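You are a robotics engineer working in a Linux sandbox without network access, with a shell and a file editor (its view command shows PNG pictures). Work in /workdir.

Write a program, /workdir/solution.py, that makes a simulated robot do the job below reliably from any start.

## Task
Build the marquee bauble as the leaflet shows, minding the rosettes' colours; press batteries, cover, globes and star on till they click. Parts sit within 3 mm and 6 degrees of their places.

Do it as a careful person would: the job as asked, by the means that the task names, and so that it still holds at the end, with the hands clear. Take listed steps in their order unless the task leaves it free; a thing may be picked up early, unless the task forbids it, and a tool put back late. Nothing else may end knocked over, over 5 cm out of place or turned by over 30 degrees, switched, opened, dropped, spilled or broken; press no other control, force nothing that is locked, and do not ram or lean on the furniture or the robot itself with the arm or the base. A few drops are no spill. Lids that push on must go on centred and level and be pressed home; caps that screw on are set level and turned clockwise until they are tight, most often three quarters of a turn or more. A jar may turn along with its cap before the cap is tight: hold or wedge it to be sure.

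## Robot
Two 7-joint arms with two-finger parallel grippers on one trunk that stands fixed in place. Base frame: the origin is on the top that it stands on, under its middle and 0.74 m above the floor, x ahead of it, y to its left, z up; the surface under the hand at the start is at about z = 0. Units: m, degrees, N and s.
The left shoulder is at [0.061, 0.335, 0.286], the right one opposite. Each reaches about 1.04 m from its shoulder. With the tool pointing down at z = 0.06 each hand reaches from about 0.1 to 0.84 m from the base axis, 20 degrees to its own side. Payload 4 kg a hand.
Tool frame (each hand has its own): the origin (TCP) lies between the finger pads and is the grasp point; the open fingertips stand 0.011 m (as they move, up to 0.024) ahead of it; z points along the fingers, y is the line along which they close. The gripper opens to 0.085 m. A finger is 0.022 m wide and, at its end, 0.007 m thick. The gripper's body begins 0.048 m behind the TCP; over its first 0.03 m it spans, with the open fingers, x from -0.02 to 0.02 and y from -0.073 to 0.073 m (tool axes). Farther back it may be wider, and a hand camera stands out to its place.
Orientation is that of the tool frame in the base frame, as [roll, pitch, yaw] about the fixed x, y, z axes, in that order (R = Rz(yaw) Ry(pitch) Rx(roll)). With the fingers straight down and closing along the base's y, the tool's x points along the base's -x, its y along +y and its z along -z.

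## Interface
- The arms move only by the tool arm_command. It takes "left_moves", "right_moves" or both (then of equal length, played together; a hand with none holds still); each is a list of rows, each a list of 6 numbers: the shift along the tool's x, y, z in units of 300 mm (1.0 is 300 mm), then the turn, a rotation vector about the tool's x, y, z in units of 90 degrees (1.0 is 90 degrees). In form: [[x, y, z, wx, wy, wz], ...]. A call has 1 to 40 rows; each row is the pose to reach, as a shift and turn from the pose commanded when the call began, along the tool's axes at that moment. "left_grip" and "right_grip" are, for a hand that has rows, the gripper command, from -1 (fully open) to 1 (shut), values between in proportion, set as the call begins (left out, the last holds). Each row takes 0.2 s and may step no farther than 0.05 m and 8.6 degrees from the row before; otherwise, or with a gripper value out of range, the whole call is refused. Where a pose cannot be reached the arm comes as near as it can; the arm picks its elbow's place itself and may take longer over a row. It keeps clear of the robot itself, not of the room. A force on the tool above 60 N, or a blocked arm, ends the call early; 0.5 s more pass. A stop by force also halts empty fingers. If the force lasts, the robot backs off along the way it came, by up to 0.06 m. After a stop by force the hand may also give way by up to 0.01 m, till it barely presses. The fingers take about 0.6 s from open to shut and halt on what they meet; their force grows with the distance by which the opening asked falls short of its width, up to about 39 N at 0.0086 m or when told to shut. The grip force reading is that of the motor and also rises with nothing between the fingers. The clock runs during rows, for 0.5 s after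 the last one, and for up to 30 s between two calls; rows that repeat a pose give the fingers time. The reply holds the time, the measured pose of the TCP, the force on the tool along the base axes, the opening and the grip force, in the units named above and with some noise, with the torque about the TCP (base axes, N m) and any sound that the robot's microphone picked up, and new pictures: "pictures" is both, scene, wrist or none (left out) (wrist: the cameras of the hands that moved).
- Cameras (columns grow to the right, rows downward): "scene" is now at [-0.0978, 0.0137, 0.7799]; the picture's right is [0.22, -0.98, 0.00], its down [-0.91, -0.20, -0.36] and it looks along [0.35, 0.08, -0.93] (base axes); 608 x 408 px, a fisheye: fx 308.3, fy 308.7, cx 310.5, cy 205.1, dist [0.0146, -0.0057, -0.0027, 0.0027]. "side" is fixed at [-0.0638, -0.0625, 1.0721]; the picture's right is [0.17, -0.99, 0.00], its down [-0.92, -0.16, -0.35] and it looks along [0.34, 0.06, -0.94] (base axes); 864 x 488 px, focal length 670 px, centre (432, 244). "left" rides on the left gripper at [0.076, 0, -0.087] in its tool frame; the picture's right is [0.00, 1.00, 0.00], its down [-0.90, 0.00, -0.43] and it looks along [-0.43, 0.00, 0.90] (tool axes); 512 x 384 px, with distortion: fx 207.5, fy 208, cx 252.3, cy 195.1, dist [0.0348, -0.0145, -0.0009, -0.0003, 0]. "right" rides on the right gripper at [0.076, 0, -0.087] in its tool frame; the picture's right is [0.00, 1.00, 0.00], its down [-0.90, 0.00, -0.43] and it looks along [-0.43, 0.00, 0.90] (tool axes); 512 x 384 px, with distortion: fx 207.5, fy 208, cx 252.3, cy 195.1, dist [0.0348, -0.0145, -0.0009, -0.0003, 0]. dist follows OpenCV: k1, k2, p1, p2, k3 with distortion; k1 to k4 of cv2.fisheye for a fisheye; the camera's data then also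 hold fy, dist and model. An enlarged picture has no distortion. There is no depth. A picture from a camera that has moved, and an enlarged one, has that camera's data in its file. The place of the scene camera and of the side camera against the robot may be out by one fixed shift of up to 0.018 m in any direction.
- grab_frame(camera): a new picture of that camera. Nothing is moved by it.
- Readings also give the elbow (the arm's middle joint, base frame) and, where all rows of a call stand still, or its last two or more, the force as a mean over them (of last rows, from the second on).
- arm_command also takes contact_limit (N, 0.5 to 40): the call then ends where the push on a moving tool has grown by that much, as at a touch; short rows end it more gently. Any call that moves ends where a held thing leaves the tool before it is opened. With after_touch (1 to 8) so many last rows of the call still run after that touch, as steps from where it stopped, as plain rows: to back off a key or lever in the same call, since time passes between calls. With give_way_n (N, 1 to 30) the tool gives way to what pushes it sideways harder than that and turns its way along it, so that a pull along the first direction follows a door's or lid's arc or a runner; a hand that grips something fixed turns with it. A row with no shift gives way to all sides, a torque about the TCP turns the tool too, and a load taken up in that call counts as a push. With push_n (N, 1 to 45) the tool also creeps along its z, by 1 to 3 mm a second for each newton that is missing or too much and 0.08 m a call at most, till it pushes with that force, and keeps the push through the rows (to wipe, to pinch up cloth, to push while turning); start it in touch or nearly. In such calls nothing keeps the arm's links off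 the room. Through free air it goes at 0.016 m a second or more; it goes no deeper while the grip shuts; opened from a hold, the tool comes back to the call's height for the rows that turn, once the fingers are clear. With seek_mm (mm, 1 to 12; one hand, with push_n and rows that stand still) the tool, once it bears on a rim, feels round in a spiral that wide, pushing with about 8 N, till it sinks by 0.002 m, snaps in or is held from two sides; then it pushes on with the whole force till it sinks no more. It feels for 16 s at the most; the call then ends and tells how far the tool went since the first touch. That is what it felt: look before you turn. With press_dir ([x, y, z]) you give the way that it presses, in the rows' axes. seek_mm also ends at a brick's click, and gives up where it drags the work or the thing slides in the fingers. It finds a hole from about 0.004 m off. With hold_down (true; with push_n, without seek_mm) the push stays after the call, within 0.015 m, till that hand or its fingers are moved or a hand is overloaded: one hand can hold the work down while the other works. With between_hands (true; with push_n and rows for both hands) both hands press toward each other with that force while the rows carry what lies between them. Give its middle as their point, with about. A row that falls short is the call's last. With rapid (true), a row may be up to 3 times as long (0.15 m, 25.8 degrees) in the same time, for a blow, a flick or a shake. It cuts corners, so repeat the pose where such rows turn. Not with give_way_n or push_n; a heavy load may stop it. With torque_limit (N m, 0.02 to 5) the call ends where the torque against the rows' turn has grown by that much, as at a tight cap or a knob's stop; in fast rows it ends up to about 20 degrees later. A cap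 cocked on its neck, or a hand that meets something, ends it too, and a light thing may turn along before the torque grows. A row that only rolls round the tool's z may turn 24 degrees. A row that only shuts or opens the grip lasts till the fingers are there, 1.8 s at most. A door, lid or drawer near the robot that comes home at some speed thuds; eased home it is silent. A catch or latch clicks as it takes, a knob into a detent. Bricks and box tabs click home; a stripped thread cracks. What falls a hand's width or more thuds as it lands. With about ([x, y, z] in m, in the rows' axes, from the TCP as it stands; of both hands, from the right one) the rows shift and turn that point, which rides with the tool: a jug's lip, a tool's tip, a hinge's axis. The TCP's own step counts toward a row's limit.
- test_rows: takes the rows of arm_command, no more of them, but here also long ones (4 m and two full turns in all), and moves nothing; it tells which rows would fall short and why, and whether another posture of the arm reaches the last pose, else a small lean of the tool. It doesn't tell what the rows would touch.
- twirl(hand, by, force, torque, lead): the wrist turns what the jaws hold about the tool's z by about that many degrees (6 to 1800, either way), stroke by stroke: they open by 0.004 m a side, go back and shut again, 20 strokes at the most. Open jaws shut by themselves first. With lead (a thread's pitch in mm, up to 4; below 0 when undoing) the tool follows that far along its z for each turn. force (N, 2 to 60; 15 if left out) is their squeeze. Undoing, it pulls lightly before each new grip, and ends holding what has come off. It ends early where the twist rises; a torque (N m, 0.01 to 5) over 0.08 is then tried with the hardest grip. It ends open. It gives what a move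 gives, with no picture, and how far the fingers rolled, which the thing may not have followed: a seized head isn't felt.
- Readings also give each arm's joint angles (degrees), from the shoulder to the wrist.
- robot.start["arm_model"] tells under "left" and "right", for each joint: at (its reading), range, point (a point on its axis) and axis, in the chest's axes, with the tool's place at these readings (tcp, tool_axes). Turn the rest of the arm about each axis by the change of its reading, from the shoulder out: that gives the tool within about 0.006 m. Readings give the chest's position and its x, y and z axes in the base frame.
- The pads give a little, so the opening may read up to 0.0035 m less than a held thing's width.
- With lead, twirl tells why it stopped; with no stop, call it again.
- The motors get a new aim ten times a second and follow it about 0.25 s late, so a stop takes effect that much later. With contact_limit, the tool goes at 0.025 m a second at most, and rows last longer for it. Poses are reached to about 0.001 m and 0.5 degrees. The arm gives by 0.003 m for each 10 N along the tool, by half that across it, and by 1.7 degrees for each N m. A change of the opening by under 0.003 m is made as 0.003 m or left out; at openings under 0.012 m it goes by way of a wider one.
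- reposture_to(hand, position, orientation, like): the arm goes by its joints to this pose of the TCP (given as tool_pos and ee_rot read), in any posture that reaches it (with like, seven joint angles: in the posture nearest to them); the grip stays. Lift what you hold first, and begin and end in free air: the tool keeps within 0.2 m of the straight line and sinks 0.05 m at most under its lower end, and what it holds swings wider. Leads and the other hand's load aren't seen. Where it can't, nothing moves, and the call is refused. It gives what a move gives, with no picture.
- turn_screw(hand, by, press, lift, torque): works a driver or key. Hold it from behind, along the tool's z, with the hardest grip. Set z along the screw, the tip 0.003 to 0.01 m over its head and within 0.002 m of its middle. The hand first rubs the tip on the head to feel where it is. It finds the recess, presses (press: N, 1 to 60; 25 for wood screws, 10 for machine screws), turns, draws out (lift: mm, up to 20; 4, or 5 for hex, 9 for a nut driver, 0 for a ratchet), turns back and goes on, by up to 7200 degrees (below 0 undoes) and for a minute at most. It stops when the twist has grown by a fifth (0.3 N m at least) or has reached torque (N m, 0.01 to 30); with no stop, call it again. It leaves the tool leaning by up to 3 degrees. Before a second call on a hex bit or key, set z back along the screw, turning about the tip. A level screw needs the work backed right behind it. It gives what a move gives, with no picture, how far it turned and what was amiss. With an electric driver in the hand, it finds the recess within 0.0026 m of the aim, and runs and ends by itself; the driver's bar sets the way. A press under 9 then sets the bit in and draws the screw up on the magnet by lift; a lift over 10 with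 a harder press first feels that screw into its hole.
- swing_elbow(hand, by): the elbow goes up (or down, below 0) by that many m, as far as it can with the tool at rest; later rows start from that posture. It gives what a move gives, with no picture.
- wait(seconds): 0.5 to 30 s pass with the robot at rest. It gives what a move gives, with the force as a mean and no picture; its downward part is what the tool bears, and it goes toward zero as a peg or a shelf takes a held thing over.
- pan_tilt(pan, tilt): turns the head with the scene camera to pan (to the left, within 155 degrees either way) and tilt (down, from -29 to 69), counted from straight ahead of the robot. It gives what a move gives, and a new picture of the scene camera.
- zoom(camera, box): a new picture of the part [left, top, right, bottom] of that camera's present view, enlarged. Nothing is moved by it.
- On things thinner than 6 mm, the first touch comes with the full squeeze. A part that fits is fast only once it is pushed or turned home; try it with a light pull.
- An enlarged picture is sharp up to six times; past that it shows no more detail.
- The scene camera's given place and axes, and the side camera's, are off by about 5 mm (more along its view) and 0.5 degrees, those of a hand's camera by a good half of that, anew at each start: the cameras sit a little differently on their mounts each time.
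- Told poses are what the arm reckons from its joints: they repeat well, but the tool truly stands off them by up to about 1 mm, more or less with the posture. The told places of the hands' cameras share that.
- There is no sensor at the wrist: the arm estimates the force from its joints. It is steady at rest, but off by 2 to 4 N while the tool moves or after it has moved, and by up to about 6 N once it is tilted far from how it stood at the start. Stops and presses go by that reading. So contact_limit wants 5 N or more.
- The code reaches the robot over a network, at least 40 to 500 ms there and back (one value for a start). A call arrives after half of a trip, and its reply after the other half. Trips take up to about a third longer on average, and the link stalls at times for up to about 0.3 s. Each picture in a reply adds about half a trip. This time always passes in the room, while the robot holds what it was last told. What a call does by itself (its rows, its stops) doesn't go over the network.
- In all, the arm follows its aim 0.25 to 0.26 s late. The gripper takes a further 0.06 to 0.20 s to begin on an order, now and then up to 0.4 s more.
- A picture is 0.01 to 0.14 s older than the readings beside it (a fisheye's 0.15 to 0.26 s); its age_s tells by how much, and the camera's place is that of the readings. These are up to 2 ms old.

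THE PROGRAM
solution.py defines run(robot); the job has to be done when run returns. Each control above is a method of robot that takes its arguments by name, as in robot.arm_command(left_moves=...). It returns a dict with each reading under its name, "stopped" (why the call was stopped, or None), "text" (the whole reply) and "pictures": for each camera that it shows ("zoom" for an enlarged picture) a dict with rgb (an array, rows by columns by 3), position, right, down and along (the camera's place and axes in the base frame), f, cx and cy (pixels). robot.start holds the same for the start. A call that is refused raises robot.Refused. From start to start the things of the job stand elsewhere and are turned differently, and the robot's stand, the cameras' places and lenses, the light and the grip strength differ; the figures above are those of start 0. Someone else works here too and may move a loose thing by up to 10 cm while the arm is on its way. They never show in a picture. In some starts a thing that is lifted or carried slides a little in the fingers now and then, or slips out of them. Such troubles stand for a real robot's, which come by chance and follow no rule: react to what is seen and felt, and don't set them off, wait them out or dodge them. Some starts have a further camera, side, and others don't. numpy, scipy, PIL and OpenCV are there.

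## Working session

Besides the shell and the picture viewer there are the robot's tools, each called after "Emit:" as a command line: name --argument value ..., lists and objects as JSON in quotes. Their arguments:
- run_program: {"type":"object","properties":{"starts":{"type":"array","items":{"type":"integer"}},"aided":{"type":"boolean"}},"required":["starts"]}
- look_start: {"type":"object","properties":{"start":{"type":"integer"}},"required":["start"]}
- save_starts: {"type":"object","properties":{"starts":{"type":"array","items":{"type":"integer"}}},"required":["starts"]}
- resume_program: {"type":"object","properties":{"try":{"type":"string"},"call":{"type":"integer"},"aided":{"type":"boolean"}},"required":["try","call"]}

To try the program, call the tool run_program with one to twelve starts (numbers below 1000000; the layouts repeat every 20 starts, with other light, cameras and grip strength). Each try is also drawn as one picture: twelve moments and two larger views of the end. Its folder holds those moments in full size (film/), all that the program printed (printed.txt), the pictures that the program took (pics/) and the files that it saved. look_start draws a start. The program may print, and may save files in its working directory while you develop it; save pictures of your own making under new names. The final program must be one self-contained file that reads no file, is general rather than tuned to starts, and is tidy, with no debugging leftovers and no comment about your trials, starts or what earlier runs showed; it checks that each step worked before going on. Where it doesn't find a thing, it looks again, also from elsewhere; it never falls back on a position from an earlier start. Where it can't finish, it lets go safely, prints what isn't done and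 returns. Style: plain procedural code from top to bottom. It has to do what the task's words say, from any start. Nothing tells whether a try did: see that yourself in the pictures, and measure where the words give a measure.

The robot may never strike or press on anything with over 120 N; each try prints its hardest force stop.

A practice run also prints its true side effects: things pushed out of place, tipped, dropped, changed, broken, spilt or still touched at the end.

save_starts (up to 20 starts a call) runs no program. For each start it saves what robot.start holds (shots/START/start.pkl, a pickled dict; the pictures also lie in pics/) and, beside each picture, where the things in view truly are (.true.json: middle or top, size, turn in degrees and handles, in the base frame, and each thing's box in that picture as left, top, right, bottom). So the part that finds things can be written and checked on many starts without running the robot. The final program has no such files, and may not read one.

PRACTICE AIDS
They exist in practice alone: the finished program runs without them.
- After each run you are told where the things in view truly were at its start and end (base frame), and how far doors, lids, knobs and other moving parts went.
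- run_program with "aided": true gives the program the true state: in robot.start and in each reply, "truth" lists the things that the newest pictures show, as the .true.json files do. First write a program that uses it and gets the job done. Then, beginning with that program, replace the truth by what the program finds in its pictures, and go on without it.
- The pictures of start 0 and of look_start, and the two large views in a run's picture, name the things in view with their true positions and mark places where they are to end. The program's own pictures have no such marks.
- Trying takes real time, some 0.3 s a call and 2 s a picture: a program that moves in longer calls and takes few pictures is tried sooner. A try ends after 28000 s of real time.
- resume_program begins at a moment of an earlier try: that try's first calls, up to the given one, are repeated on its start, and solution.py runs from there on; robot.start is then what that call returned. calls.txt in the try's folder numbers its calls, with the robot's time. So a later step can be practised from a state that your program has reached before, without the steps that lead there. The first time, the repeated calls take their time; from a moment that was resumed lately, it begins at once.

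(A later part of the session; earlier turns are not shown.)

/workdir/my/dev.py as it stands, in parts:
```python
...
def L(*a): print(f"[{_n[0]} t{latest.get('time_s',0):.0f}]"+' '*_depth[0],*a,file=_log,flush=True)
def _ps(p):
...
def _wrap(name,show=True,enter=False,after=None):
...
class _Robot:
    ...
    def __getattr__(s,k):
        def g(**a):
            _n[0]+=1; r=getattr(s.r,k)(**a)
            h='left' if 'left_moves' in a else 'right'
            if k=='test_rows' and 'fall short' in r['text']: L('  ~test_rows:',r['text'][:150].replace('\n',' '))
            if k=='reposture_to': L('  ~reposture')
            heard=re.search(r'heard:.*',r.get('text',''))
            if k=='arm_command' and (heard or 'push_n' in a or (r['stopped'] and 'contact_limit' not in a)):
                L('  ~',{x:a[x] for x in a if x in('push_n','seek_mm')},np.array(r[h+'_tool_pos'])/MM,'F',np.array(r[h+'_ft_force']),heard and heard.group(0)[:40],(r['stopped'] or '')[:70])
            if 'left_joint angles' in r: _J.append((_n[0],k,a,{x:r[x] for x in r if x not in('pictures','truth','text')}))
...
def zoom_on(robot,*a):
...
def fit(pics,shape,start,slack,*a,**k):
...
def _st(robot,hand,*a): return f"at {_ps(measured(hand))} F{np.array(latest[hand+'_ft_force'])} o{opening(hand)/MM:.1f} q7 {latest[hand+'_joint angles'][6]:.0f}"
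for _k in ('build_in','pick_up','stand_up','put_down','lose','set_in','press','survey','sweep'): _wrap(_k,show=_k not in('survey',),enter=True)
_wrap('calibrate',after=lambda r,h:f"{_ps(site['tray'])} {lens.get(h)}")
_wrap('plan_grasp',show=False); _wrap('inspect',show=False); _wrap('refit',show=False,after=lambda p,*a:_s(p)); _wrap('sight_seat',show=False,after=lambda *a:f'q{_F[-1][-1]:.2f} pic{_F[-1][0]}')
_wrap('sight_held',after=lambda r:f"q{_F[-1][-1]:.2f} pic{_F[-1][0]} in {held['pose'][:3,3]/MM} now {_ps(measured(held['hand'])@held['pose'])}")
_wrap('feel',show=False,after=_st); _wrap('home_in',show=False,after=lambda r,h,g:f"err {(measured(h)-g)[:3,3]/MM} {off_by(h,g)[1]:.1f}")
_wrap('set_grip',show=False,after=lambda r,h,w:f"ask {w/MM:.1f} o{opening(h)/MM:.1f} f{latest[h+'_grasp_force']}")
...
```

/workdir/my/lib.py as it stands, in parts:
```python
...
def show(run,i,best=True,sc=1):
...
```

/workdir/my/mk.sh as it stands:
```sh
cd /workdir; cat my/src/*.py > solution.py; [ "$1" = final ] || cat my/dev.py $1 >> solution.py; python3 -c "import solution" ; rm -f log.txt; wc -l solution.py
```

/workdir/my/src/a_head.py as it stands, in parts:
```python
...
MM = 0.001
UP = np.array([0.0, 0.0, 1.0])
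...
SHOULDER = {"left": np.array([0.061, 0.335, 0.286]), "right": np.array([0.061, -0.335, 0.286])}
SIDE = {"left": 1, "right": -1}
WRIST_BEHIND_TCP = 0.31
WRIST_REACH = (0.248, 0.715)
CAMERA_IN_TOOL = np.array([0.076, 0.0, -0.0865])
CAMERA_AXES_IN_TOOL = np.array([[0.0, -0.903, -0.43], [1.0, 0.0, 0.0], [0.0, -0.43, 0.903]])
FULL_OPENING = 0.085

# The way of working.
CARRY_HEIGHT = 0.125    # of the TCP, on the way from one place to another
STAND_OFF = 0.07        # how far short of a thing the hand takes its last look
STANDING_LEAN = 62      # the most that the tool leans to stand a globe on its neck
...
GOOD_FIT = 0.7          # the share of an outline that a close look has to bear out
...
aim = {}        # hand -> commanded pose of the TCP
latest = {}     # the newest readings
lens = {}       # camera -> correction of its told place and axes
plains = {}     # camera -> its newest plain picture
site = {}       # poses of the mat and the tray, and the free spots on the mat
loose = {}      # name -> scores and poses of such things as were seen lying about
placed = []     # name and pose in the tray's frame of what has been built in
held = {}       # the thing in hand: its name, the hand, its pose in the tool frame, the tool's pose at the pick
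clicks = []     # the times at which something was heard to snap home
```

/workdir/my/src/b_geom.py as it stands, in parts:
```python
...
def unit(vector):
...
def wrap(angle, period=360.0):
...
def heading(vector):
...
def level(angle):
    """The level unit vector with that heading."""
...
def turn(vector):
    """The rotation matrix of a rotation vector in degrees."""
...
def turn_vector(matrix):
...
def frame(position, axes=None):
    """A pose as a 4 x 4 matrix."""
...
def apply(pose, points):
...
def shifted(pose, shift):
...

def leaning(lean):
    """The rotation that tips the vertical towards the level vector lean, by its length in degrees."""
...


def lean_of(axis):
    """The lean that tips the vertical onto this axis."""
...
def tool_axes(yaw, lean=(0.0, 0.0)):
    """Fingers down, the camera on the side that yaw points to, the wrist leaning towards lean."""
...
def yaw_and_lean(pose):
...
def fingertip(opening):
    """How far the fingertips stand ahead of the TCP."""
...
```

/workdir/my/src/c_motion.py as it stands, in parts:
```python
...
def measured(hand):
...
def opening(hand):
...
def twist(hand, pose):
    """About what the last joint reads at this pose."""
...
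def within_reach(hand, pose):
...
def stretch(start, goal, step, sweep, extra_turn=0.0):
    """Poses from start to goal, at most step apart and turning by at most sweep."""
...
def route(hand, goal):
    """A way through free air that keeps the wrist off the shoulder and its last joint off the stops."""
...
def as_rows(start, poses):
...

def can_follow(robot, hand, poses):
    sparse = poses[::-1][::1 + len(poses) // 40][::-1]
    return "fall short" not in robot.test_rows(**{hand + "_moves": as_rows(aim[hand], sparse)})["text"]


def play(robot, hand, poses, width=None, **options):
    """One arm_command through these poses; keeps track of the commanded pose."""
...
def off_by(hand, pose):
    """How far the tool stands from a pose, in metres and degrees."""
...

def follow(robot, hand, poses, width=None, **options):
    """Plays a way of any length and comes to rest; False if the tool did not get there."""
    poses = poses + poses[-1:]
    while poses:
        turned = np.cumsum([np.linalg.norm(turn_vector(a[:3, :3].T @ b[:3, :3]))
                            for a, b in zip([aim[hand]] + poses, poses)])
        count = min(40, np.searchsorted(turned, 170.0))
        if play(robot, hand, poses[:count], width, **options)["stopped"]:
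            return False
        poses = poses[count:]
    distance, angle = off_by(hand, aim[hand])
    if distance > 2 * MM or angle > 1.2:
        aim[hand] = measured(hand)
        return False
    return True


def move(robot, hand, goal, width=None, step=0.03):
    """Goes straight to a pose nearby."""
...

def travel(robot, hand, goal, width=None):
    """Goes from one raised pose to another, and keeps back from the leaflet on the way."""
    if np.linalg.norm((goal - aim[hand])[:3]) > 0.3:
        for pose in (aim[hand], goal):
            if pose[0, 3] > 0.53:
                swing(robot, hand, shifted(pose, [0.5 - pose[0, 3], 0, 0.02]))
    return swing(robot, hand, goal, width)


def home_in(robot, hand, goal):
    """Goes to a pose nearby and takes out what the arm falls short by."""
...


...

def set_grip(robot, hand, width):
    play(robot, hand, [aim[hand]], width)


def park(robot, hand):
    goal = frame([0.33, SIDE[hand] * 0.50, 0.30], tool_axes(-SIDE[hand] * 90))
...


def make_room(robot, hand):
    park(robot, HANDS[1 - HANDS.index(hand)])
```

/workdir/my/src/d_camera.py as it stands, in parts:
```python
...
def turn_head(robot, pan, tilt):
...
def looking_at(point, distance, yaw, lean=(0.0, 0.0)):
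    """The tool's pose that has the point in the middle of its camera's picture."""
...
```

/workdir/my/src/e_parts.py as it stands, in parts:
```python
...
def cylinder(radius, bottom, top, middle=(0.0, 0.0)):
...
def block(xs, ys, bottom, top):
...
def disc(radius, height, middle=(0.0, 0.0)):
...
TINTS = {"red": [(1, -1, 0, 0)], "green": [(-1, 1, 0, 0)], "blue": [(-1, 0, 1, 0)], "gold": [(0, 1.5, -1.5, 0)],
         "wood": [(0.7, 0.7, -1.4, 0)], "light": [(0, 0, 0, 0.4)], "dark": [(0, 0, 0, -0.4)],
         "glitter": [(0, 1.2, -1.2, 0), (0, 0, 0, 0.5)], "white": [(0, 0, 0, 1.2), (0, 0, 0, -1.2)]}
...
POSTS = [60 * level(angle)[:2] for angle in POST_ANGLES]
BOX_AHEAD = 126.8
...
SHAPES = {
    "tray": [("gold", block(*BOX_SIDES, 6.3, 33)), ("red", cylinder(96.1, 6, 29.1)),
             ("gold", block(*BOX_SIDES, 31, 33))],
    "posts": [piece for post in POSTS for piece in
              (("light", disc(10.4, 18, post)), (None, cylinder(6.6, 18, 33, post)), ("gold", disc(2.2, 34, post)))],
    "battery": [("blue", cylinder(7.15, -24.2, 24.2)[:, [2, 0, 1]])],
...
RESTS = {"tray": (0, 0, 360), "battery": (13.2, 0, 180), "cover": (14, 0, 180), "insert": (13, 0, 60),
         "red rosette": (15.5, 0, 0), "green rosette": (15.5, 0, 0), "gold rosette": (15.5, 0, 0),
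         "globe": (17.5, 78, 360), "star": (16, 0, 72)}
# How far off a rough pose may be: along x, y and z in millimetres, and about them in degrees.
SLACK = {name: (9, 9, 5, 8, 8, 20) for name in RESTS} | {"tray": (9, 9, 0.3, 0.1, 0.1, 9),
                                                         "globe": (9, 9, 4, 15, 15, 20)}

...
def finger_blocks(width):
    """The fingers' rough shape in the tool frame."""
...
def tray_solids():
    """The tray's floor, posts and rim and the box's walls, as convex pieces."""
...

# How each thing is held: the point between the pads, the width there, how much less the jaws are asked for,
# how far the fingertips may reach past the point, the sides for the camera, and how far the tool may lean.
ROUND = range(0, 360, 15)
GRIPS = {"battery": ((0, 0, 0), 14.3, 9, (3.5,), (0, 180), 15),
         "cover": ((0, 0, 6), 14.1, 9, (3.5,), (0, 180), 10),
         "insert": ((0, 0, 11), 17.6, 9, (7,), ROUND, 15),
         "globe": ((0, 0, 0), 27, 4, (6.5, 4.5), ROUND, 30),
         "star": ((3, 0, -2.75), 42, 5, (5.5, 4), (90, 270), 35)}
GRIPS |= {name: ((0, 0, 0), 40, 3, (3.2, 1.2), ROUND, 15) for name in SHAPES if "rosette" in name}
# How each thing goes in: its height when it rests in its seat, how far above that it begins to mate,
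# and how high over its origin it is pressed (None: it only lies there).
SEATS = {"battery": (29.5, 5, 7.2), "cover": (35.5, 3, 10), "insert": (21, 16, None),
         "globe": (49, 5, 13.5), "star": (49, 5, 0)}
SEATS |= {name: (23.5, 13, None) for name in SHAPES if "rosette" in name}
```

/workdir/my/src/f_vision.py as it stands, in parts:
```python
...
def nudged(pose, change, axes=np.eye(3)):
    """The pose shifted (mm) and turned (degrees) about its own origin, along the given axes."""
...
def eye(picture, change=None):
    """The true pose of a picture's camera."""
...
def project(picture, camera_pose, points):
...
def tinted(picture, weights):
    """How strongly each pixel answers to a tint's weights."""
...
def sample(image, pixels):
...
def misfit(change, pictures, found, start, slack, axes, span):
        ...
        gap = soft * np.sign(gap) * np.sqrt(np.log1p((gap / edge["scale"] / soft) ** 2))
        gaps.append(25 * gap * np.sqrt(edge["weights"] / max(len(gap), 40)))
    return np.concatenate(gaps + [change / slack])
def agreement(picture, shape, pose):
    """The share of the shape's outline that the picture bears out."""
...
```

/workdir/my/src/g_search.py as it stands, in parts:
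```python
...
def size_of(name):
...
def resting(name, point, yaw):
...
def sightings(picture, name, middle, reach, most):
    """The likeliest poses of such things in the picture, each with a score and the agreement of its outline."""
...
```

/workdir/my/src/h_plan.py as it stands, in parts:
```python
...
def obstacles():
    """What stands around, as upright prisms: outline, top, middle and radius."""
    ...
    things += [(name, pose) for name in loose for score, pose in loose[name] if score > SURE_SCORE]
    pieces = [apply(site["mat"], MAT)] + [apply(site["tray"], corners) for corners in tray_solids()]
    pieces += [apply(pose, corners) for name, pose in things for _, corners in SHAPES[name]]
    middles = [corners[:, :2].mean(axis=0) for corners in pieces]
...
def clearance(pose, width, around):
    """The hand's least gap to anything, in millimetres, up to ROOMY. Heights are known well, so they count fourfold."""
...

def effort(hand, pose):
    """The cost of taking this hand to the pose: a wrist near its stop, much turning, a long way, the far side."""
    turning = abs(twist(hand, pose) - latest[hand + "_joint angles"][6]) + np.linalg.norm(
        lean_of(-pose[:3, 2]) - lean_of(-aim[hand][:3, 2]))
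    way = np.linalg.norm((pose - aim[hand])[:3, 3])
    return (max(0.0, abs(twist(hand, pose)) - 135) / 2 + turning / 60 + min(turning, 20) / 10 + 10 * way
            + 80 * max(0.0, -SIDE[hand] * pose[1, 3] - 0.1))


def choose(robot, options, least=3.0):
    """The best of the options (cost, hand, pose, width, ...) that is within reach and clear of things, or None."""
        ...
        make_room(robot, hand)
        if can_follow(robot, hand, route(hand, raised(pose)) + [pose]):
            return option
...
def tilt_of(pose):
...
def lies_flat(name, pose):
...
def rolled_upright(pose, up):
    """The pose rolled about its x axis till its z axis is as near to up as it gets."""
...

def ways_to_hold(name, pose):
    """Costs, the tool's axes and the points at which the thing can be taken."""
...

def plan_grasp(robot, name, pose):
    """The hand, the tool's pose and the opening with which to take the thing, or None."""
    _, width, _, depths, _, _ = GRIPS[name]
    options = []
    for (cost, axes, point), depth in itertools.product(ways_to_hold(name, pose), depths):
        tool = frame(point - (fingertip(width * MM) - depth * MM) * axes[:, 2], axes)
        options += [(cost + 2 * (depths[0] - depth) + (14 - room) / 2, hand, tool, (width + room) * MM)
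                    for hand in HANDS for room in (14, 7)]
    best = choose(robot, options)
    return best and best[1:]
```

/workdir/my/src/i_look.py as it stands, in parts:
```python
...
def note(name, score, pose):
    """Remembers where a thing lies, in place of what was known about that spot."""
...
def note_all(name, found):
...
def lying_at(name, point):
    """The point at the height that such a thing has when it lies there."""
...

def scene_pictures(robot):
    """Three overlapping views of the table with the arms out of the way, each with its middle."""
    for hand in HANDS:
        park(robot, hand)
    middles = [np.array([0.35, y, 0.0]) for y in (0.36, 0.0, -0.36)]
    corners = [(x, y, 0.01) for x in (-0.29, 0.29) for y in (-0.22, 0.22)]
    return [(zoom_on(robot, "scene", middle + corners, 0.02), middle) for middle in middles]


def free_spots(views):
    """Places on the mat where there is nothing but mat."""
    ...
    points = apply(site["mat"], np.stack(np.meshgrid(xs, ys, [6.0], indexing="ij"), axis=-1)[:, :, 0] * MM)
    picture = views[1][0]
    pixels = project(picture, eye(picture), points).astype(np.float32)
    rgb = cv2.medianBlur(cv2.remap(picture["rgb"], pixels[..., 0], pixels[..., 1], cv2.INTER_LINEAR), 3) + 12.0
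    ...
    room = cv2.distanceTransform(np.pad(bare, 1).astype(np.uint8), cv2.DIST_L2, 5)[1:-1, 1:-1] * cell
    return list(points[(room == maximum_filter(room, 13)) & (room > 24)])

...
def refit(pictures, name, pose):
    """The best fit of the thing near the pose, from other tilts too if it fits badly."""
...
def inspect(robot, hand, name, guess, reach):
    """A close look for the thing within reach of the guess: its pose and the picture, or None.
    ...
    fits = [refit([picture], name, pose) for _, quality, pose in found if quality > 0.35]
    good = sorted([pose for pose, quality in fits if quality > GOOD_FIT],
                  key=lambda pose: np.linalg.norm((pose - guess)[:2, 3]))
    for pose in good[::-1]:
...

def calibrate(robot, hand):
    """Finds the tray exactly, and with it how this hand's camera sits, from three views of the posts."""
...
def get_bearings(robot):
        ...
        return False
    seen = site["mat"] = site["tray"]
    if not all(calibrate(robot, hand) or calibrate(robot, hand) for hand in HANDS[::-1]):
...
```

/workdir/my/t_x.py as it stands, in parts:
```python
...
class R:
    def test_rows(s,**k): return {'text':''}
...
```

```bash
cd /workdir/my/src && python3 - <<'E'
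import re
def sub(f,a,b,n=1):
    s=open(f).read(); assert s.count(a)>=1,(f,a); open(f,'w').write(s.replace(a,b) if n==0 else s.replace(a,b,n))
def func(f,name,new):
    s=open(f).read(); m=re.search(r'^def '+name+r'\(.*?(?=^\n\n|\Z)',s,re.S|re.M); assert m,name
    open(f,'w').write(s[:m.start()]+new.strip('\n')+'\n'+s[m.end():] if new else s[:m.start()]+s[m.end()+2:])
open('/workdir/my/ed.py','w').write('''import re,os
os.chdir('/workdir/my/src')
def sub(f,a,b,n=1):
    s=open(f).read(); assert s.count(a)>=1,(f,a); open(f,'w').write(s.replace(a,b) if n==0 else s.replace(a,b,n))
def func(f,name,new):
    s=open(f).read(); m=re.search(r'^def '+name+r'\\(.*?(?=^\\n\\n|\\Z)',s,re.S|re.M); assert m,name
    open(f,'w').write(s[:m.start()]+new.strip('\\n')+'\\n'+s[m.end():] if new else s[:m.start()]+s[m.end()+2:])
''')
A,C,Dd,Ee,F,G,H,I,J='a_head.py c_motion.py d_camera.py e_parts.py f_vision.py g_search.py h_plan.py i_look.py j_work.py'.split()
sub(A,"WRIST_REACH = (0.248, 0.715)","WRIST_REACH = (0.25, 0.705)")
sub(A,"FULL_OPENING = 0.085\n","FULL_OPENING = 0.085\nPARKED_JOINTS = [-45.0, 10.0, -25.0, 104.0, 4.0, 72.0, 110.0]\n")
sub(A,"site = {}       # poses of the mat and the tray, and the free spots on the mat\n","site = {}       # poses of the mat and the tray, and the free spots on the mat\nbumps = []      # places where the fingertips met something unseen\n")
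sub(A,"held = {}       # the thing in hand: its name, the hand, its pose in the tool frame, the tool's pose at the pick","held = {}       # the thing in hand: name, hand, width, its pose in the tool frame, the tool's pose at the pick")
func(C,'can_follow','''
def can_follow(robot, hand, poses):
    """Whether the arm gets through these poses, and can still turn a little either way at the last."""
    poses = poses[::-1][::1 + len(poses) // 38][::-1] + [poses[-1] @ spun(angle) for angle in (8, -8)]
    return "fall short" not in robot.test_rows(**{hand + "_moves": as_rows(aim[hand], poses)})["text"]
''')
func(C,'follow','''
def follow(robot, hand, poses, width=None, **options):
    """Plays a way of any length and comes to rest; False if the tool did not get there."""
    poses = poses + poses[-1:]
    while poses:
        turned = np.cumsum([np.linalg.norm(turn_vector(a[:3, :3].T @ b[:3, :3]))
                            for a, b in zip([aim[hand]] + poses, poses)])
        count = min(40, np.searchsorted(turned, 170.0))
        if play(robot, hand, poses[:count], width, **options)["stopped"]:
            return False
        poses = poses[count:]
    distance, angle = off_by(hand, aim[hand])
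    if distance > 3 * MM or angle > 2:
        aim[hand] = measured(hand)
        return False
    return True
''')
func(C,'swing','''
def corrected(hand, goal):
    """The pose to command for a goal nearby, allowing for how far the arm stands off its present aim."""
    return aim[hand] @ np.linalg.inv(measured(hand)) @ goal


def home_in(robot, hand, goal, way):
    """Comes up to a pose along this way, in two steps that take out the arm's error."""
    return all(move(robot, hand, corrected(hand, shifted(goal, -part * way))) for part in (0.006, 0.0))


def feel(robot, hand, goal, force=7.0):
    """Goes slowly to a pose nearby and stops at a touch; gives how far short of it the tool stands, in millimetres."""
    way, goal_to_command = unit((goal - measured(hand))[:3, 3]), corrected(hand, goal)
    play(robot, hand, stretch(aim[hand], goal_to_command, 4 * MM, 8.0) + [goal_to_command], contact_limit=force)
    return (goal - measured(hand))[:3, 3] @ way / MM


def back_off(robot, hand, shift):
    """Draws the tool away from where it stands."""
    move(robot, hand, shifted(measured(hand), shift))


def raised(pose):
    return shifted(pose, UP * max(0.0, CARRY_HEIGHT - pose[2, 3]))


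def rise(robot, hand):
    if aim[hand][2, 3] < CARRY_HEIGHT - 0.03:
        move(robot, hand, raised(aim[hand]), step=0.04)


def swing(robot, hand, goal, width=None):
    """Goes to a raised pose through free air, and keeps back from the leaflet on the way."""
    rise(robot, hand)
    if np.linalg.norm((goal - aim[hand])[:3]) > 0.3:
        for pose in (aim[hand], goal):
            if pose[0, 3] > 0.53:
                follow(robot, hand, route(hand, shifted(pose, [0.5 - pose[0, 3], 0, 0.02])), rapid=True)
    return any(follow(robot, hand, route(hand, goal), width, rapid=True) for _ in range(2))


def turned_over(hand):
    """Whether the wrist has got into a posture that leaves its joints little room."""
    joints = latest[hand + "_joint angles"]
    return joints[5] < 0 or abs(joints[4]) > 135


def park(robot, hand, afresh=False):
    """Takes the hand out of the way, and if need be the arm back to its usual posture."""
    goal = frame([0.33, SIDE[hand] * 0.50, 0.30], tool_axes(-SIDE[hand] * 90))
    there = off_by(hand, goal)[0] < 0.02 or swing(robot, hand, goal)
    if afresh or not there or turned_over(hand):
        angles = Rotation.from_matrix(goal[:3, :3]).as_euler("xyz", degrees=True)
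        latest.update(robot.reposture_to(hand=hand, position=goal[:3, 3].tolist(), orientation=angles.tolist(),
                                         like=PARKED_JOINTS))
        aim[hand] = measured(hand)
''')
for n in ('travel',): func(C,n,'''
def travel(robot, hand, goal, width=None):
    """Goes to a raised pose; where the arm falls short of it, once more from its usual posture."""
    if swing(robot, hand, goal, width):
        return True
    park(robot, hand, afresh=True)
    return swing(robot, hand, goal, width)
''')
s=open(C).read(); i=s.index('def home_in(robot, hand, goal):'); j=s.index('def set_grip'); s=s[:i]+s[j:]
i=s.index('def park(robot, hand):'); j=s.index('def make_room'); s=s[:i]+s[j:]; open(C,'w').write(s)
sub('b_geom.py','def leaning(lean):','''def spun(angle):
    """A turn about the z axis, as a pose."""
    return frame(np.zeros(3), turn(UP * angle))


def leaning(lean):''')
sub(F,"gaps.append(25 * gap * np.sqrt(edge[\"weights\"] / max(len(gap), 40)))","gaps.append(min(2.5 * edge[\"scale\"], 12.0) * gap * np.sqrt(edge[\"weights\"] / max(len(gap), 40)))")
sub(Ee,'''SLACK = {name: (9, 9, 5, 8, 8, 20) for name in RESTS} | {"tray": (9, 9, 0.3, 0.1, 0.1, 9),
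                                                         "globe": (9, 9, 4, 15, 15, 20)}''','''SLACK = {name: (9, 9, 4, 3, 3, 20) for name in RESTS}
SLACK |= {"tray": (9, 9, 0.01, 0.01, 0.01, 9), "globe": (9, 9, 4, 15, 15, 20)}
LENS_SLACK = (3, 3, 4, 0.4, 0.4, 0.4)''')
sub(Ee,'''SEATS = {"battery": (29.5, 5, 7.2), "cover": (35.5, 3, 10), "insert": (21, 16, None),
         "globe": (49, 5, 13.5), "star": (49, 5, 0)}
SEATS |= {name: (23.5, 13, None) for name in SHAPES if "rosette" in name}''','''SEATS = {"battery": (29.5, 5, 7.2, 360), "cover": (35.5, 4, 10, 180), "insert": (21, 16, None, 180),
         "globe": (47, 6, 13.5, 15), "star": (48, 6, 0, 72)}
SEATS |= {name: (23, 13, None, 15) for name in SHAPES if "rosette" in name}''')
sub(Ee,"# and how high over its origin it is pressed (None: it only lies there).","# how high over its origin it is pressed (None: it only lies there), and the turn after which it fits as well.")
sub(Ee,"\n# How each thing is held:","\nGLOBE_LENGTH = 33.0\n\n# How each thing is held:")
sub(Ee,'"star": ((3, 0, -2.75), 42, 5,','"star": ((3.2, 0, -2.75), 43.4, 5,')
# planning
sub(H,"for corners in tray_solids()]\n","for corners in tray_solids()] + bumps\n")
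func(H,'effort','''
def effort(hand, pose):
    """The cost of taking this hand to the pose: a wrist near its stop or folded back, much turning, a long way."""
    lean, angle = lean_of(-pose[:3, 2]), twist(hand, pose)
    turning = abs(angle - twist(hand, aim[hand])) + np.linalg.norm(lean - lean_of(-aim[hand][:3, 2]))
    folded = lean @ unit((SHOULDER[hand] - pose[:3, 3])[:2])
    return (max(0.0, abs(angle) - 135) / 2 + max(0.0, folded - 10) / 2 + turning / 60 + min(turning, 20) / 10
            + 10 * np.linalg.norm((pose - aim[hand])[:3, 3]) + 80 * max(0.0, -SIDE[hand] * pose[1, 3] - 0.1))
''')
func(H,'raised','')
func(H,'ways_to_hold','''
def ways_to_hold_lying(pose):
    """For a globe on its side: best from its crown, so that it can be stood up; else anyhow, also end to end."""
    crown, middle = heading(pose[:3, 2]), pose[:3, 3]
    for side, spin, roll in itertools.product((0, 180, 20, -20, 160, 200), (0, -6, 6, -12, 12), range(-45, 36, 4)):
        lean = tilt_of(pose) + roll
        cost = abs(lean - 52) / 3 if side == 0 and lean <= STANDING_LEAN else 40 + abs(roll) / 3 + abs(wrap(side, 180)) / 2
        axes = turn(pose[:3, 2] * spin) @ tool_axes(crown + side) @ turn([0, roll, 0])
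        yield cost + abs(spin) / 2, axes, middle, GRIPS["globe"][1]
    for side, roll in itertools.product((90, 270, 75, 105, 255, 285), range(-45, 46, 5)):
        axes = tool_axes(crown + side) @ turn([0, roll, 0])
        yield 48 + abs(roll) / 3 + abs(wrap(side - 90, 180)) / 2, axes, middle - 0.0035 * level(crown), GLOBE_LENGTH + 1


def ways_to_hold(name, pose):
    """Costs, the tool's axes, and the points and widths at which the thing can be taken."""
    point, width, _, _, sides, most = GRIPS[name]
    spins = (0, -5, 5, -10, 10) if name == "battery" else (0,)
    copies = range(0, 360, 72) if name == "star" else (0,)
    if name == "battery":
        pose = rolled_upright(pose, UP)
    elif sides is ROUND:
        pose = frame(pose[:3, 3], leaning(lean_of(pose[:3, 2])))
    for copy, side, spin, roll in itertools.product(copies, sides, spins, range(-most, most + 1, 5)):
        base = pose @ spun(copy)
        axes = base[:3, :3] @ turn([spin, 0, 0]) @ tool_axes(side) @ turn([0, roll, 0])
        yield abs(roll) + abs(spin) / 2, axes, apply(base, np.array(point) * MM), width
''')
func(H,'plan_grasp','''
def plan_grasp(robot, name, pose):
    """The hand, the tool's pose and the opening with which to take the thing, and its width there; or None."""
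    ways, depths = ways_to_hold_lying(pose) if lies_flat(name, pose) else ways_to_hold(name, pose), GRIPS[name][3]
    options = []
    for (cost, axes, point, width), depth in itertools.product(ways, depths):
        tool = frame(point - (fingertip(width * MM) - depth * MM) * axes[:, 2], axes)
        options += [(cost + 2 * (depths[0] - depth) + (14 - room) / 2, hand, tool, (width + room) * MM, width)
                    for hand in HANDS for room in (14, 7)]
    best = choose(robot, options, least=1.0)
    return best and best[1:]
''')
sub(H,"def choose(robot, options, least=3.0):","def choose(robot, options, least=4.0):")
# looking
func(I,'scene_pictures','''
def scene_pictures(robot):
    """Three overlapping views of the table with the arms out of the way, each with its middle."""
    for hand in HANDS:
        park(robot, hand)
    middles = [np.array([0.35, y, 0.0]) for y in (0.0, 0.36, -0.36)]
    corners = [(x, y, 0.01) for x in (-0.29, 0.29) for y in (-0.22, 0.22)]
    return [(zoom_on(robot, "scene", middle + corners, 0.02), middle) for middle in middles]
''')
sub(I,"def free_spots(views):","def free_spots(picture):"); sub(I,"    picture = views[1][0]\n","")
sub(I,"    return list(points[(room == maximum_filter(room, 13)) & (room > 24)])","    room += np.linspace(0, 0.01, room.size).reshape(room.shape)\n    return list(points[(room == maximum_filter(room, 13)) & (room > 24)])")
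func(I,'survey','''
def survey(robot, names):
    """Notes anew where the scene camera sees these things."""
    views = scene_pictures(robot)
    site["spots"] = free_spots(views[0][0])
    for name in names:
        loose[name] = []
        most = 10 if name == "globe" else 3
        note_all(name, [entry for picture, middle in views
                        for entry in sightings(picture, name, middle + UP * RESTS[name][0] * MM, 0.3, most)])
''')
func(I,'sweep','''
def sweep(robot, names):
    """Looks the table over for these things with the hands' cameras."""
    for x, y in itertools.product((0.44, 0.22), (0.5, 0.3, 0.1, -0.1, -0.3, -0.5)):
        middle = np.array([x, y, 0.0])
        options = [(np.hypot(*lean) / 3, hand, looking_at(middle, 0.28, yaw, lean), FULL_OPENING)
                   for hand in HANDS for yaw in range(0, 360, 45) for lean in ((0, 0), (20, 0))]
        best = choose(robot, options)
        if best and travel(robot, best[1], best[2], FULL_OPENING):
            picture = zoom_on(robot, best[1], middle, 0.16)
            for name in names:
                note_all(name, sightings(picture, name, lying_at(name, middle), 0.14, 4))
''')
sub(I,'''    good = sorted([pose for pose, quality in fits if quality > GOOD_FIT],
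                  key=lambda pose: np.linalg.norm((pose - guess)[:2, 3]))''','''    good = [pose for pose, quality in fits if quality > GOOD_FIT and plausible(name, pose)]
    good.sort(key=lambda pose: np.linalg.norm((pose - guess)[:2, 3]))''')
sub(I,"def scene_pictures(","""def plausible(name, pose):
    return abs(pose[2, 3] - lying_at(name, pose[:3, 3])[2]) < 0.026


def scene_pictures(""")
s=open(I).read(); s=s[:s.index('def calibrate(')]+'''def tray_points():
    return np.concatenate([apply(site["tray"], corners) for _, corners in SHAPES["tray"]])


def spot_tray(picture, middle, reach):
    """Finds the tray in a wide picture; False if it is not there."""
    found = [entry for entry in sightings(picture, "tray", middle, reach, 3) if entry[1] > 0.3]
    if found:
        site["tray"] = found[0][2]
    return bool(found)


def find_tray(robot):
    """Finds the tray with the scene camera."""
    return any(spot_tray(picture, middle, 0.3) for picture, middle in scene_pictures(robot))


def look_at_tray(robot, hand, yaw, lean=(0.0, 0.0)):
    """A picture of the whole tray from above, or None."""
    make_room(robot, hand)
    if not travel(robot, hand, looking_at(apply(site["tray"], [0.02, 0, 0.025]), 0.22, yaw, lean)):
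        return None
    return zoom_on(robot, hand, tray_points(), 0.01)


def sight_posts(robot, hand):
    """Finds the tray exactly by its rim, box and posts; gives the picture, or None."""
    picture = look_at_tray(robot, hand, -SIDE[hand] * 110)
    if picture is None or not spot_tray(picture, site["tray"][:3, 3], 0.12):
        return None
    site["tray"], quality = fit([picture], SHAPES["posts"], site["tray"], SLACK["tray"], spans=(5, 3, 1.5, 0.8, 0.8))
    return picture if quality > 0.3 else None


def calibrate(robot, hand):
    """Finds how this hand's camera sits, from three views of the posts."""
    lens[hand] = np.zeros(6)
    pictures = [sight_posts(robot, hand), look_at_tray(robot, hand, -SIDE[hand] * 180),
                look_at_tray(robot, hand, -SIDE[hand] * 90, 20 * level(SIDE[hand] * 80)[:2]),
                look_at_tray(robot, hand, -SIDE[hand] * 20)]
    if None in pictures:
        return False
    site["tray"], quality = fit(pictures, SHAPES["posts"], site["tray"], SLACK["tray"] + LENS_SLACK,
                                spans=(7, 5, 3, 1.5, 0.8, 0.8))
    return quality > 0.55


def get_bearings(robot):
    """Finds the tray and calibrates the cameras on it."""
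    turn_head(robot, 0, 62)
    if not find_tray(robot):
        return False
    seen = site["mat"] = site["tray"]
    if not all(calibrate(robot, hand) or calibrate(robot, hand) for hand in HANDS):
        return False
    site["mat"] = site["tray"]
    if not find_tray(robot):
        return False
    lens["scene"] = np.append((site["mat"] - site["tray"])[:2, 3] / MM, np.zeros(4))
    site["tray"] = site["mat"]
    return True
'''.replace('    seen = site["mat"] = site["tray"]','    site["mat"] = site["tray"]'); open(I,'w').write(s)
E
cat > j_work.py <<'E'


# ---------------------------------------------------------------- taking things

def first_view(hand, ready, width):
    """A pose beside the one from which the hand closes in, for a look from another side."""
    around = obstacles()
    for shift in ((-0.05, 0, -0.03), (0, 0.05, -0.03), (0, -0.05, -0.03), (0.04, 0, -0.04)):
        pose = raised(ready @ frame(shift))
        if within_reach(hand, pose) and clearance(pose, width, around) > 5:
            return pose
    return raised(ready)


def close_in(robot, name, pose, known):
    """Brings a hand in line with the thing, looking as it goes. Gives the grasp and the thing's pose, or None."""
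    earlier, checked = [], False
    for _ in range(7):
        plan = plan_grasp(robot, name, pose)
        if plan is None:
            return None
        hand, grasp, spread, _ = plan
        ready = grasp @ frame([0, 0, -STAND_OFF])
        distance, angle = off_by(hand, ready)
        if checked and distance < 0.02 and angle < 17:
            return plan, pose
        if distance > 0.09 or angle > 30:
            if not travel(robot, hand, raised(ready) if known else first_view(hand, ready, spread), spread):
                return None
        if known:
            if not move(robot, hand, ready, spread):
                return None
            picture = zoom_on(robot, hand, pose[:3, 3], size_of(name) + 0.012)
            seen, _ = refit(earlier + [picture], name, pose)
            if agreement(picture, SHAPES[name], seen) > GOOD_FIT and plausible(name, seen):
                earlier, pose, checked = [picture], seen, True
                continue
        found = inspect(robot, hand, name, pose, 0.04) or inspect(robot, hand, name, pose, 0.13)
        if found is None:
            return None
        pose, earlier, known, checked = found[0], [found[1]], True, False
    return None


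def holding():
    hand, squeeze = held["hand"], GRIPS[held["name"]][2]
    return latest[hand + "_grasp_force"] > 4 and -min(squeeze - 0.5, 4.5) < opening(hand) / MM - held["width"] < 3


def note_bump(hand):
    """Remembers that something lies under one of the fingertips."""
    for corners in finger_blocks(opening(hand))[::3]:
        tip = apply(measured(hand), corners)
        tip[:, 2] = tip[:, 2].min()
        bumps.append(tip)


def pick_up(robot, name, pose, known):
    """Takes the thing that lies at or near this pose and lifts it; False if that did not work."""
    bumps.clear()
    for _ in range(3):
        found = close_in(robot, name, pose, known)
        if found is None:
            return False
        (hand, grasp, spread, width), pose = found
        along, known = grasp[:3, 2], True
        move(robot, hand, shifted(grasp, -0.032 * along), spread)
        home_in(robot, hand, shifted(grasp, -0.02 * along), along)
        if feel(robot, hand, grasp) > 2.5:
            note_bump(hand)
        else:
            tool = measured(hand)
            set_grip(robot, hand, (width - GRIPS[name][2]) * MM)
            centred = shifted(np.linalg.inv(tool) @ pose, [0, -(np.linalg.inv(tool) @ grasp)[1, 3], 0])
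            held.update(name=name, hand=hand, width=width, pose=centred, origin=tool)
            if holding():
                move(robot, hand, shifted(aim[hand], UP * 0.02), step=0.01)
                rise(robot, hand)
            if holding():
                bumps.clear()
                return True
            held.clear()
            set_grip(robot, hand, spread)
        back_off(robot, hand, (grasp - measured(hand))[:3, 3] - STAND_OFF * along)
    return False


def fetch(robot, name):
    """Picks up a thing of this kind, wherever it lies; False if none can be found and taken."""
    for hand in filter(turned_over, HANDS):
        park(robot, hand)
    for search in (None, survey, sweep, survey):
        if search:
            search(robot, [name])
        for _ in range(6):
            if loose.get(name):
                score, pose = loose[name].pop(0)
                if pick_up(robot, name, pose, score > 1):
                    return True
    return False


# ---------------------------------------------------------------- putting things down

def let_go(robot, room):
    """Opens the fingers by this many millimetres and gives the pose of what they held."""
    pose = measured(held["hand"]) @ held["pose"]
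    set_grip(robot, held["hand"], (held["width"] + room) * MM)
    held.clear()
    return pose


def lose(robot):
    """Notes that the thing has slipped out, somewhere under the hand."""
    name = held["name"]
    pose = let_go(robot, 14.0)
    note(name, 0.99, resting(name, lying_at(name, pose[:3, 3]), heading(pose[:3, 0])))


def put_down(robot, tool):
    """Sets the thing in hand down with the tool at this pose, and notes it as the next one to take."""
    name, hand = held["name"], held["hand"]
    if holding() and travel(robot, hand, raised(tool)) and holding() and move(robot, hand, shifted(tool, UP * 0.014)):
        feel(robot, hand, shifted(tool, -UP * 0.0005))
    if holding():
        note(name, 2.0, let_go(robot, 16.0))
        move(robot, hand, aim[hand] @ frame([0, 0, -0.03]), step=0.015)
    else:
        lose(robot)


def stand_up(robot):
    """Stands the globe in hand on its neck on a free spot; where the grip doesn't allow it, lays it there anew."""
    hand, inside, options = held["hand"], held["pose"], []
    standing = np.linalg.norm(lean_of(-inside[:3, 2])) < STANDING_LEAN + 3 and inside[0, 2] > 0
    for spot, yaw in itertools.product(site["spots"], range(0, 360, 15)):
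        cost = 30 * np.linalg.norm(spot - site["tray"][:3, 3])
        if standing:
            tool = frame(spot + UP * 0.0195, turn(UP * yaw)) @ np.linalg.inv(inside)
        else:
            tool = frame(spot + UP * 0.0135 - tool_axes(yaw) @ inside[:3, 3], tool_axes(yaw))
            cost += abs(wrap(heading((tool @ inside)[:3, 2]) - heading(spot - SHOULDER[hand]))) / 10
        options.append((cost, hand, tool, (held["width"] + 16) * MM))
    best = choose(robot, options)
    put_down(robot, best[2] if best else held["origin"])


# ---------------------------------------------------------------- building things in

def marks_of(name, seat):
    """What shows where the seat is: shapes in the tray's frame, each with a point to look at and a margin."""
    box = (SHAPES["tray"], (BOX_AHEAD, 0), 0.07)
    if name == "star":
        return [box, ([("wood", cylinder(8.75, 21, 39))], (0, 0), 0.03)]
    if name in ("battery", "cover"):
        return [box]
    return [] if name == "insert" else [([("gold", disc(2.2, 34, seat[:2, 3] / MM))], seat[:2, 3] / MM, 0.025)]


def sight_seat(robot, seat):
    """Brings the tray's pose up to date by a close look at the seat, past the thing in hand; False if it isn't there."""
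    name, hand = held["name"], held["hand"]
    for shape, place, margin in marks_of(name, seat):
        point, tool = apply(site["tray"], np.append(place, 33) * MM), tool_for(site["tray"] @ seat)
        aside = level(yaw_and_lean(tool)[0]) * (0.065 if name == "cover" else 0.045)
        if not travel(robot, hand, raised(shifted(tool, point - (site["tray"] @ seat)[:3, 3] - aside))):
            return False
        picture = zoom_on(robot, hand, point, margin)
        picture["blinds"] += [apply(measured(hand) @ held["pose"], corners) for _, corners in SHAPES[name]]
        slack, best = (4, 4, 0.01, 0.01, 0.01, 3 if shape is SHAPES["tray"] else 0.01), (None, 0.0)
        for x, y in itertools.product((0, -5, 5), repeat=2):
            if best[1] < 0.75:
                start = shifted(site["tray"], np.array([x, y, 0]) * MM)
                best = max(best, fit([picture], shape, start, slack, spans=(3.5, 2.5, 1.5, 0.8)), key=lambda one: one[1])
        if best[1] < 0.55:
            return False
        site["tray"] = best[0]
    return True


def sight_held(robot):
    """Measures how the thing sits in the fingers; gives the picture, or None if it doesn't show."""
    name, hand = held["name"], held["hand"]
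    tool = measured(hand)
    pose = tool @ held["pose"]
    picture = zoom_on(robot, hand, pose[:3, 3], size_of(name) + 0.012)
    shape, give = (SHAPES[name][:1] + [(None, SHAPES[name][1][1])], 0.01) if name == "globe" else (SHAPES[name], 1)
    best = fit([picture], shape, pose, (1, 0.5, 1.5, 0.5 * give, give, 2 * give), tool[:3, :3])
    for down, tip in itertools.product((0, 4, 8), (0, -12, 12, -30, 30)):
        if best[1] < GOOD_FIT:
            start = nudged(pose, np.array([0, 0, down, 0, tip * give, 0]), tool[:3, :3])
            slack = (4, 0.5, 4, give, 10 * give, 6 * give)
            other = fit([picture], shape, start, slack, tool[:3, :3], spans=(6, 4, 2.5, 1.5, 0.8))
            best = other if other[1] > best[1] + 0.04 else best
    if best[1] < 0.5:
        return None
    held["pose"] = np.linalg.inv(tool) @ best[0]
    return picture


def read_direction(picture):
    """Turns the frame of the thing in hand, so that it tells where a battery's nub is or how the insert's plaid runs."""
    tool, inside = measured(held["hand"]), held["pose"]
    if held["name"] == "battery":
        inside = inside @ spun(0 if inside[0, 0] > 0 else 180)
        blue = tinted(picture, TINTS["blue"][0])
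        nub, body = (np.median(sample(blue, project(picture, eye(picture), apply(tool @ inside, points))))
                     for points in (block((24.5, 25.2), (-1, 0, 1), -1, 1), cylinder(5, 23.9, 24.2)[:, [2, 0, 1]]))
        held["pose"] = inside @ spun(0 if nub < 0.55 * body else 180)
    else:
        xs, ys = np.meshgrid(np.arange(14, 42, 0.5), np.arange(-30, 30, 0.5), indexing="ij")
        ahead = spun(heading(inside[0, :3]))
        points = apply(tool @ inside @ ahead, np.stack([xs, ys, 0 * xs], axis=-1) * MM)
        rise_x, rise_y = np.gradient(sample(tinted(picture, TINTS["light"][0]), project(picture, eye(picture), points)))
        stripes = heading(ahead[:3, 0]) + np.angle(((rise_x + 1j * rise_y) ** 4).sum(), deg=True) / 4
        held["pose"] = inside @ spun(min((0, 60, 120), key=lambda angle: abs(wrap(stripes - angle - 45, 90))))


def tool_for(goal):
    """The tool's pose that has the thing in hand at the goal."""
    inside = rolled_upright(held["pose"], -UP) if held["name"] == "battery" else held["pose"]
    return goal @ np.linalg.inv(inside)


def choose_seat(robot, seat):
    """Of the ways round in which the thing in hand fits the seat, the best for the hand; or None."""
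    name, hand = held["name"], held["hand"]
    if name in ("battery", "insert"):
        picture = sight_held(robot)
        if picture is None:
            return None
        read_direction(picture)
    seats = [seat @ spun(yaw) for yaw in range(0, 360, SEATS[name][3])]
    options = [(0, hand, tool_for(site["tray"] @ one), (held["width"] + 6) * MM, one) for one in seats]
    best = choose(robot, options, least=-100)
    return best and best[4]


def lower_into(robot, seat, offset):
    """Lowers the thing in hand into the seat: True once it rests there, False if it is in the way, None if unseen."""
    hand, lead = held["hand"], SEATS[held["name"]][1]
    if not sight_seat(robot, seat) and not (holding() and find_tray(robot) and sight_seat(robot, seat)):
        return None
    goal = shifted(site["tray"] @ seat, offset)
    if not (travel(robot, hand, raised(tool_for(goal))) and holding()):
        return None
    move(robot, hand, shifted(tool_for(goal), UP * (lead + 16) * MM), step=0.02)
    if not holding() or sight_held(robot) is None:
        return None
    home_in(robot, hand, shifted(tool_for(goal), UP * (lead + 4) * MM), -UP)
    beyond = 1 if SEATS[held["name"]][2] is None else 6
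    if feel(robot, hand, shifted(tool_for(goal), -UP * beyond * MM), 6.0) - beyond < 0.4 * lead + 1:
        return True
    back_off(robot, hand, UP * 0.03)
    return False


def press(robot, hand, top):
    """Presses on a point with shut fingers, harder and harder; True once it has clicked."""
    before = len(clicks)
    touching = frame(top + UP * fingertip(0), tool_axes(yaw_and_lean(aim[hand])[0]))
    move(robot, hand, shifted(touching, UP * 0.018))
    set_grip(robot, hand, 0.0)
    home_in(robot, hand, shifted(touching, UP * 0.006), -UP)
    feel(robot, hand, shifted(touching, -UP * 0.01), 6.0)
    for force in (12, 20, 28, 36, 45, 45):
        if len(clicks) == before:
            play(robot, hand, [aim[hand]] * 6, push_n=force)
    back_off(robot, hand, UP * 0.04)
    return len(clicks) > before


def lies_in(robot, hand, name, seat):
    """Whether a look shows the thing lying in its seat."""
    goal = site["tray"] @ seat
    move(robot, hand, raised(shifted(aim[hand], -0.03 * aim[hand][:3, 0])), FULL_OPENING)
    pose, quality = refit([zoom_on(robot, hand, goal[:3, 3], size_of(name) + 0.012)], name, goal)
    return quality > 0.55 and abs((pose - goal)[2, 3]) < 4 * MM and tilt_of(pose) < 6 \
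        and np.linalg.norm((pose - goal)[:2, 3]) < 8 * MM


def set_in(robot, seat):
    """Puts the thing in hand into its seat; True if it is heard or seen to be home."""
    name, hand, before = held["name"], held["hand"], len(clicks)
    seat, resting_there = choose_seat(robot, seat), None
    for offset in [np.zeros(3)] + [0.9 * MM * level(angle) for angle in range(0, 360, 90)]:
        resting_there = None if seat is None else lower_into(robot, seat, offset)
        if resting_there is not False:
            break
    if not resting_there:
        put_down(robot, held["origin"])
        return False
    pose, top = let_go(robot, 5.0), SEATS[name][2]
    back_off(robot, hand, -0.022 * aim[hand][:3, 2])
    if top is None:
        home = lies_in(robot, hand, name, seat)
    else:
        home = len(clicks) > before or press(robot, hand, pose[:3, 3] + UP * top * MM)
    if home:
        placed.append((name, seat))
    else:
        note(name, 0.99, pose)
    return home


def build_in(robot, name, seat):
    """Fetches a thing of this kind and puts it into the seat; False if that can't be done."""
    for _ in range(12 if name == "globe" else 6):
        if name == "insert" and sight_posts(robot, "left") is None and find_tray(robot):
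            sight_posts(robot, "left")
        if not fetch(robot, name):
            return False
        if lies_flat(name, held["origin"] @ held["pose"]):
            stand_up(robot)
        elif set_in(robot, seat):
            return True
    return False


def leaflet_stages():
    """The leaflet's steps in their order: in each, the parts with their seats in the tray's frame."""
    rosettes = ("gold rosette", "green rosette", "red rosette") * 2
    stages = [[("battery", (BOX_AHEAD + slot, 0), -90) for slot in (12.7, -12.7)], [("cover", (BOX_AHEAD, 0), 0)],
              [("insert", (0, 0), 0)], [(name, post, 0) for name, post in zip(rosettes, POSTS)],
              [("globe", post, 0) for post in POSTS], [("star", (0, 0), 0)]]
    return [[(name, frame(np.append(place, SEATS[name][0]) * MM) @ spun(yaw)) for name, place, yaw in stage]
            for stage in stages]


def build(robot, stages):
    """Works through the stages, taking off the list what is done, till all is done or a step fails."""
    while stages:
        survey(robot, dict.fromkeys(name for stage in stages for name, _ in stage))
        while stages[0]:
            if not build_in(robot, *stages[0][0]):
                return
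            stages[0].pop(0)
        stages.pop(0)


def run(robot):
    latest.update(robot.start)
    plains.update(robot.start["pictures"])
    for hand in HANDS:
        aim[hand] = measured(hand)
    stages = leaflet_stages()
    if get_bearings(robot):
        build(robot, stages)
    for hand in HANDS:
        park(robot, hand)
    left = [name for stage in stages for name, _ in stage]
    print("Not done: " + ", ".join(left) if left else "The bauble is built.")
E
cd .. && python3 - <<'E'
s=open('dev.py').read()
s=s.replace("""_wrap('feel',show=False,after=_st); _wrap('home_in',show=False,after=lambda r,h,g:f"err {(measured(h)-g)[:3,3]/MM} {off_by(h,g)[1]:.1f}")""","""_wrap('feel',show=False,after=lambda r,h,g,*a:f"{h[0]} err{(measured(h)-g)[:2,3]/MM} "+_st(r,h)); _wrap('lies_in',show=False,after=lambda *a:''); _wrap('read_direction',show=False,after=lambda *a:_ps(measured(held['hand'])@held['pose']))
_wrap('sight_posts',show=False,after=lambda *a:_ps(site['tray'])+f' q{_F[-1][-1]:.2f}'); _wrap('find_tray',show=False,after=lambda *a:_ps(site['tray']))""")
s=s.replace("after=lambda *a:f'q{_F[-1][-1]:.2f} pic{_F[-1][0]}')","after=lambda *a:f'{_ps(site[\"tray\"])} q{max(f[-1] for f in _F[-9:] if f[0]==_F[-1][0]):.2f} pic{_F[-1][0]}')")
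s=s.replace("""f"q{_F[-1][-1]:.2f} pic{_F[-1][0]} in""","""f"q{max(f[-1] for f in _F[-16:] if f[0]==_F[-1][0]):.2f} n{sum(f[0]==_F[-1][0] for f in _F[-16:])} in""")
s=s.replace("""f"{_ps(site['tray'])} {lens.get(h)}")""","""f"{_ps(site['tray'])} {lens.get(h)} q{_F[-1][-1]:.2f}")""")
s=s.replace("L('  ~test_rows:',r['text'][:150].replace('\\n',' '))","L('  ~test_rows:',re.sub(r'would fall short: row[ ,0-9]*','',r['text'])[:90].replace('\\n',' '))")
open('dev.py','w').write(s)
E
sh mk.sh; sed -n '/def move/,$p' src/c_motion.py | grep "^def"
```

```text
1426 solution.py
def move(robot, hand, goal, width=None, step=0.03):
def corrected(hand, goal):
def home_in(robot, hand, goal, way):
def feel(robot, hand, goal, force=7.0):
def back_off(robot, hand, shift):
def raised(pose):
def rise(robot, hand):
def swing(robot, hand, goal, width=None):
def turned_over(hand):
def park(robot, hand, afresh=False):
def travel(robot, hand, goal, width=None):
def set_grip(robot, hand, width):
def make_room(robot, hand):
```

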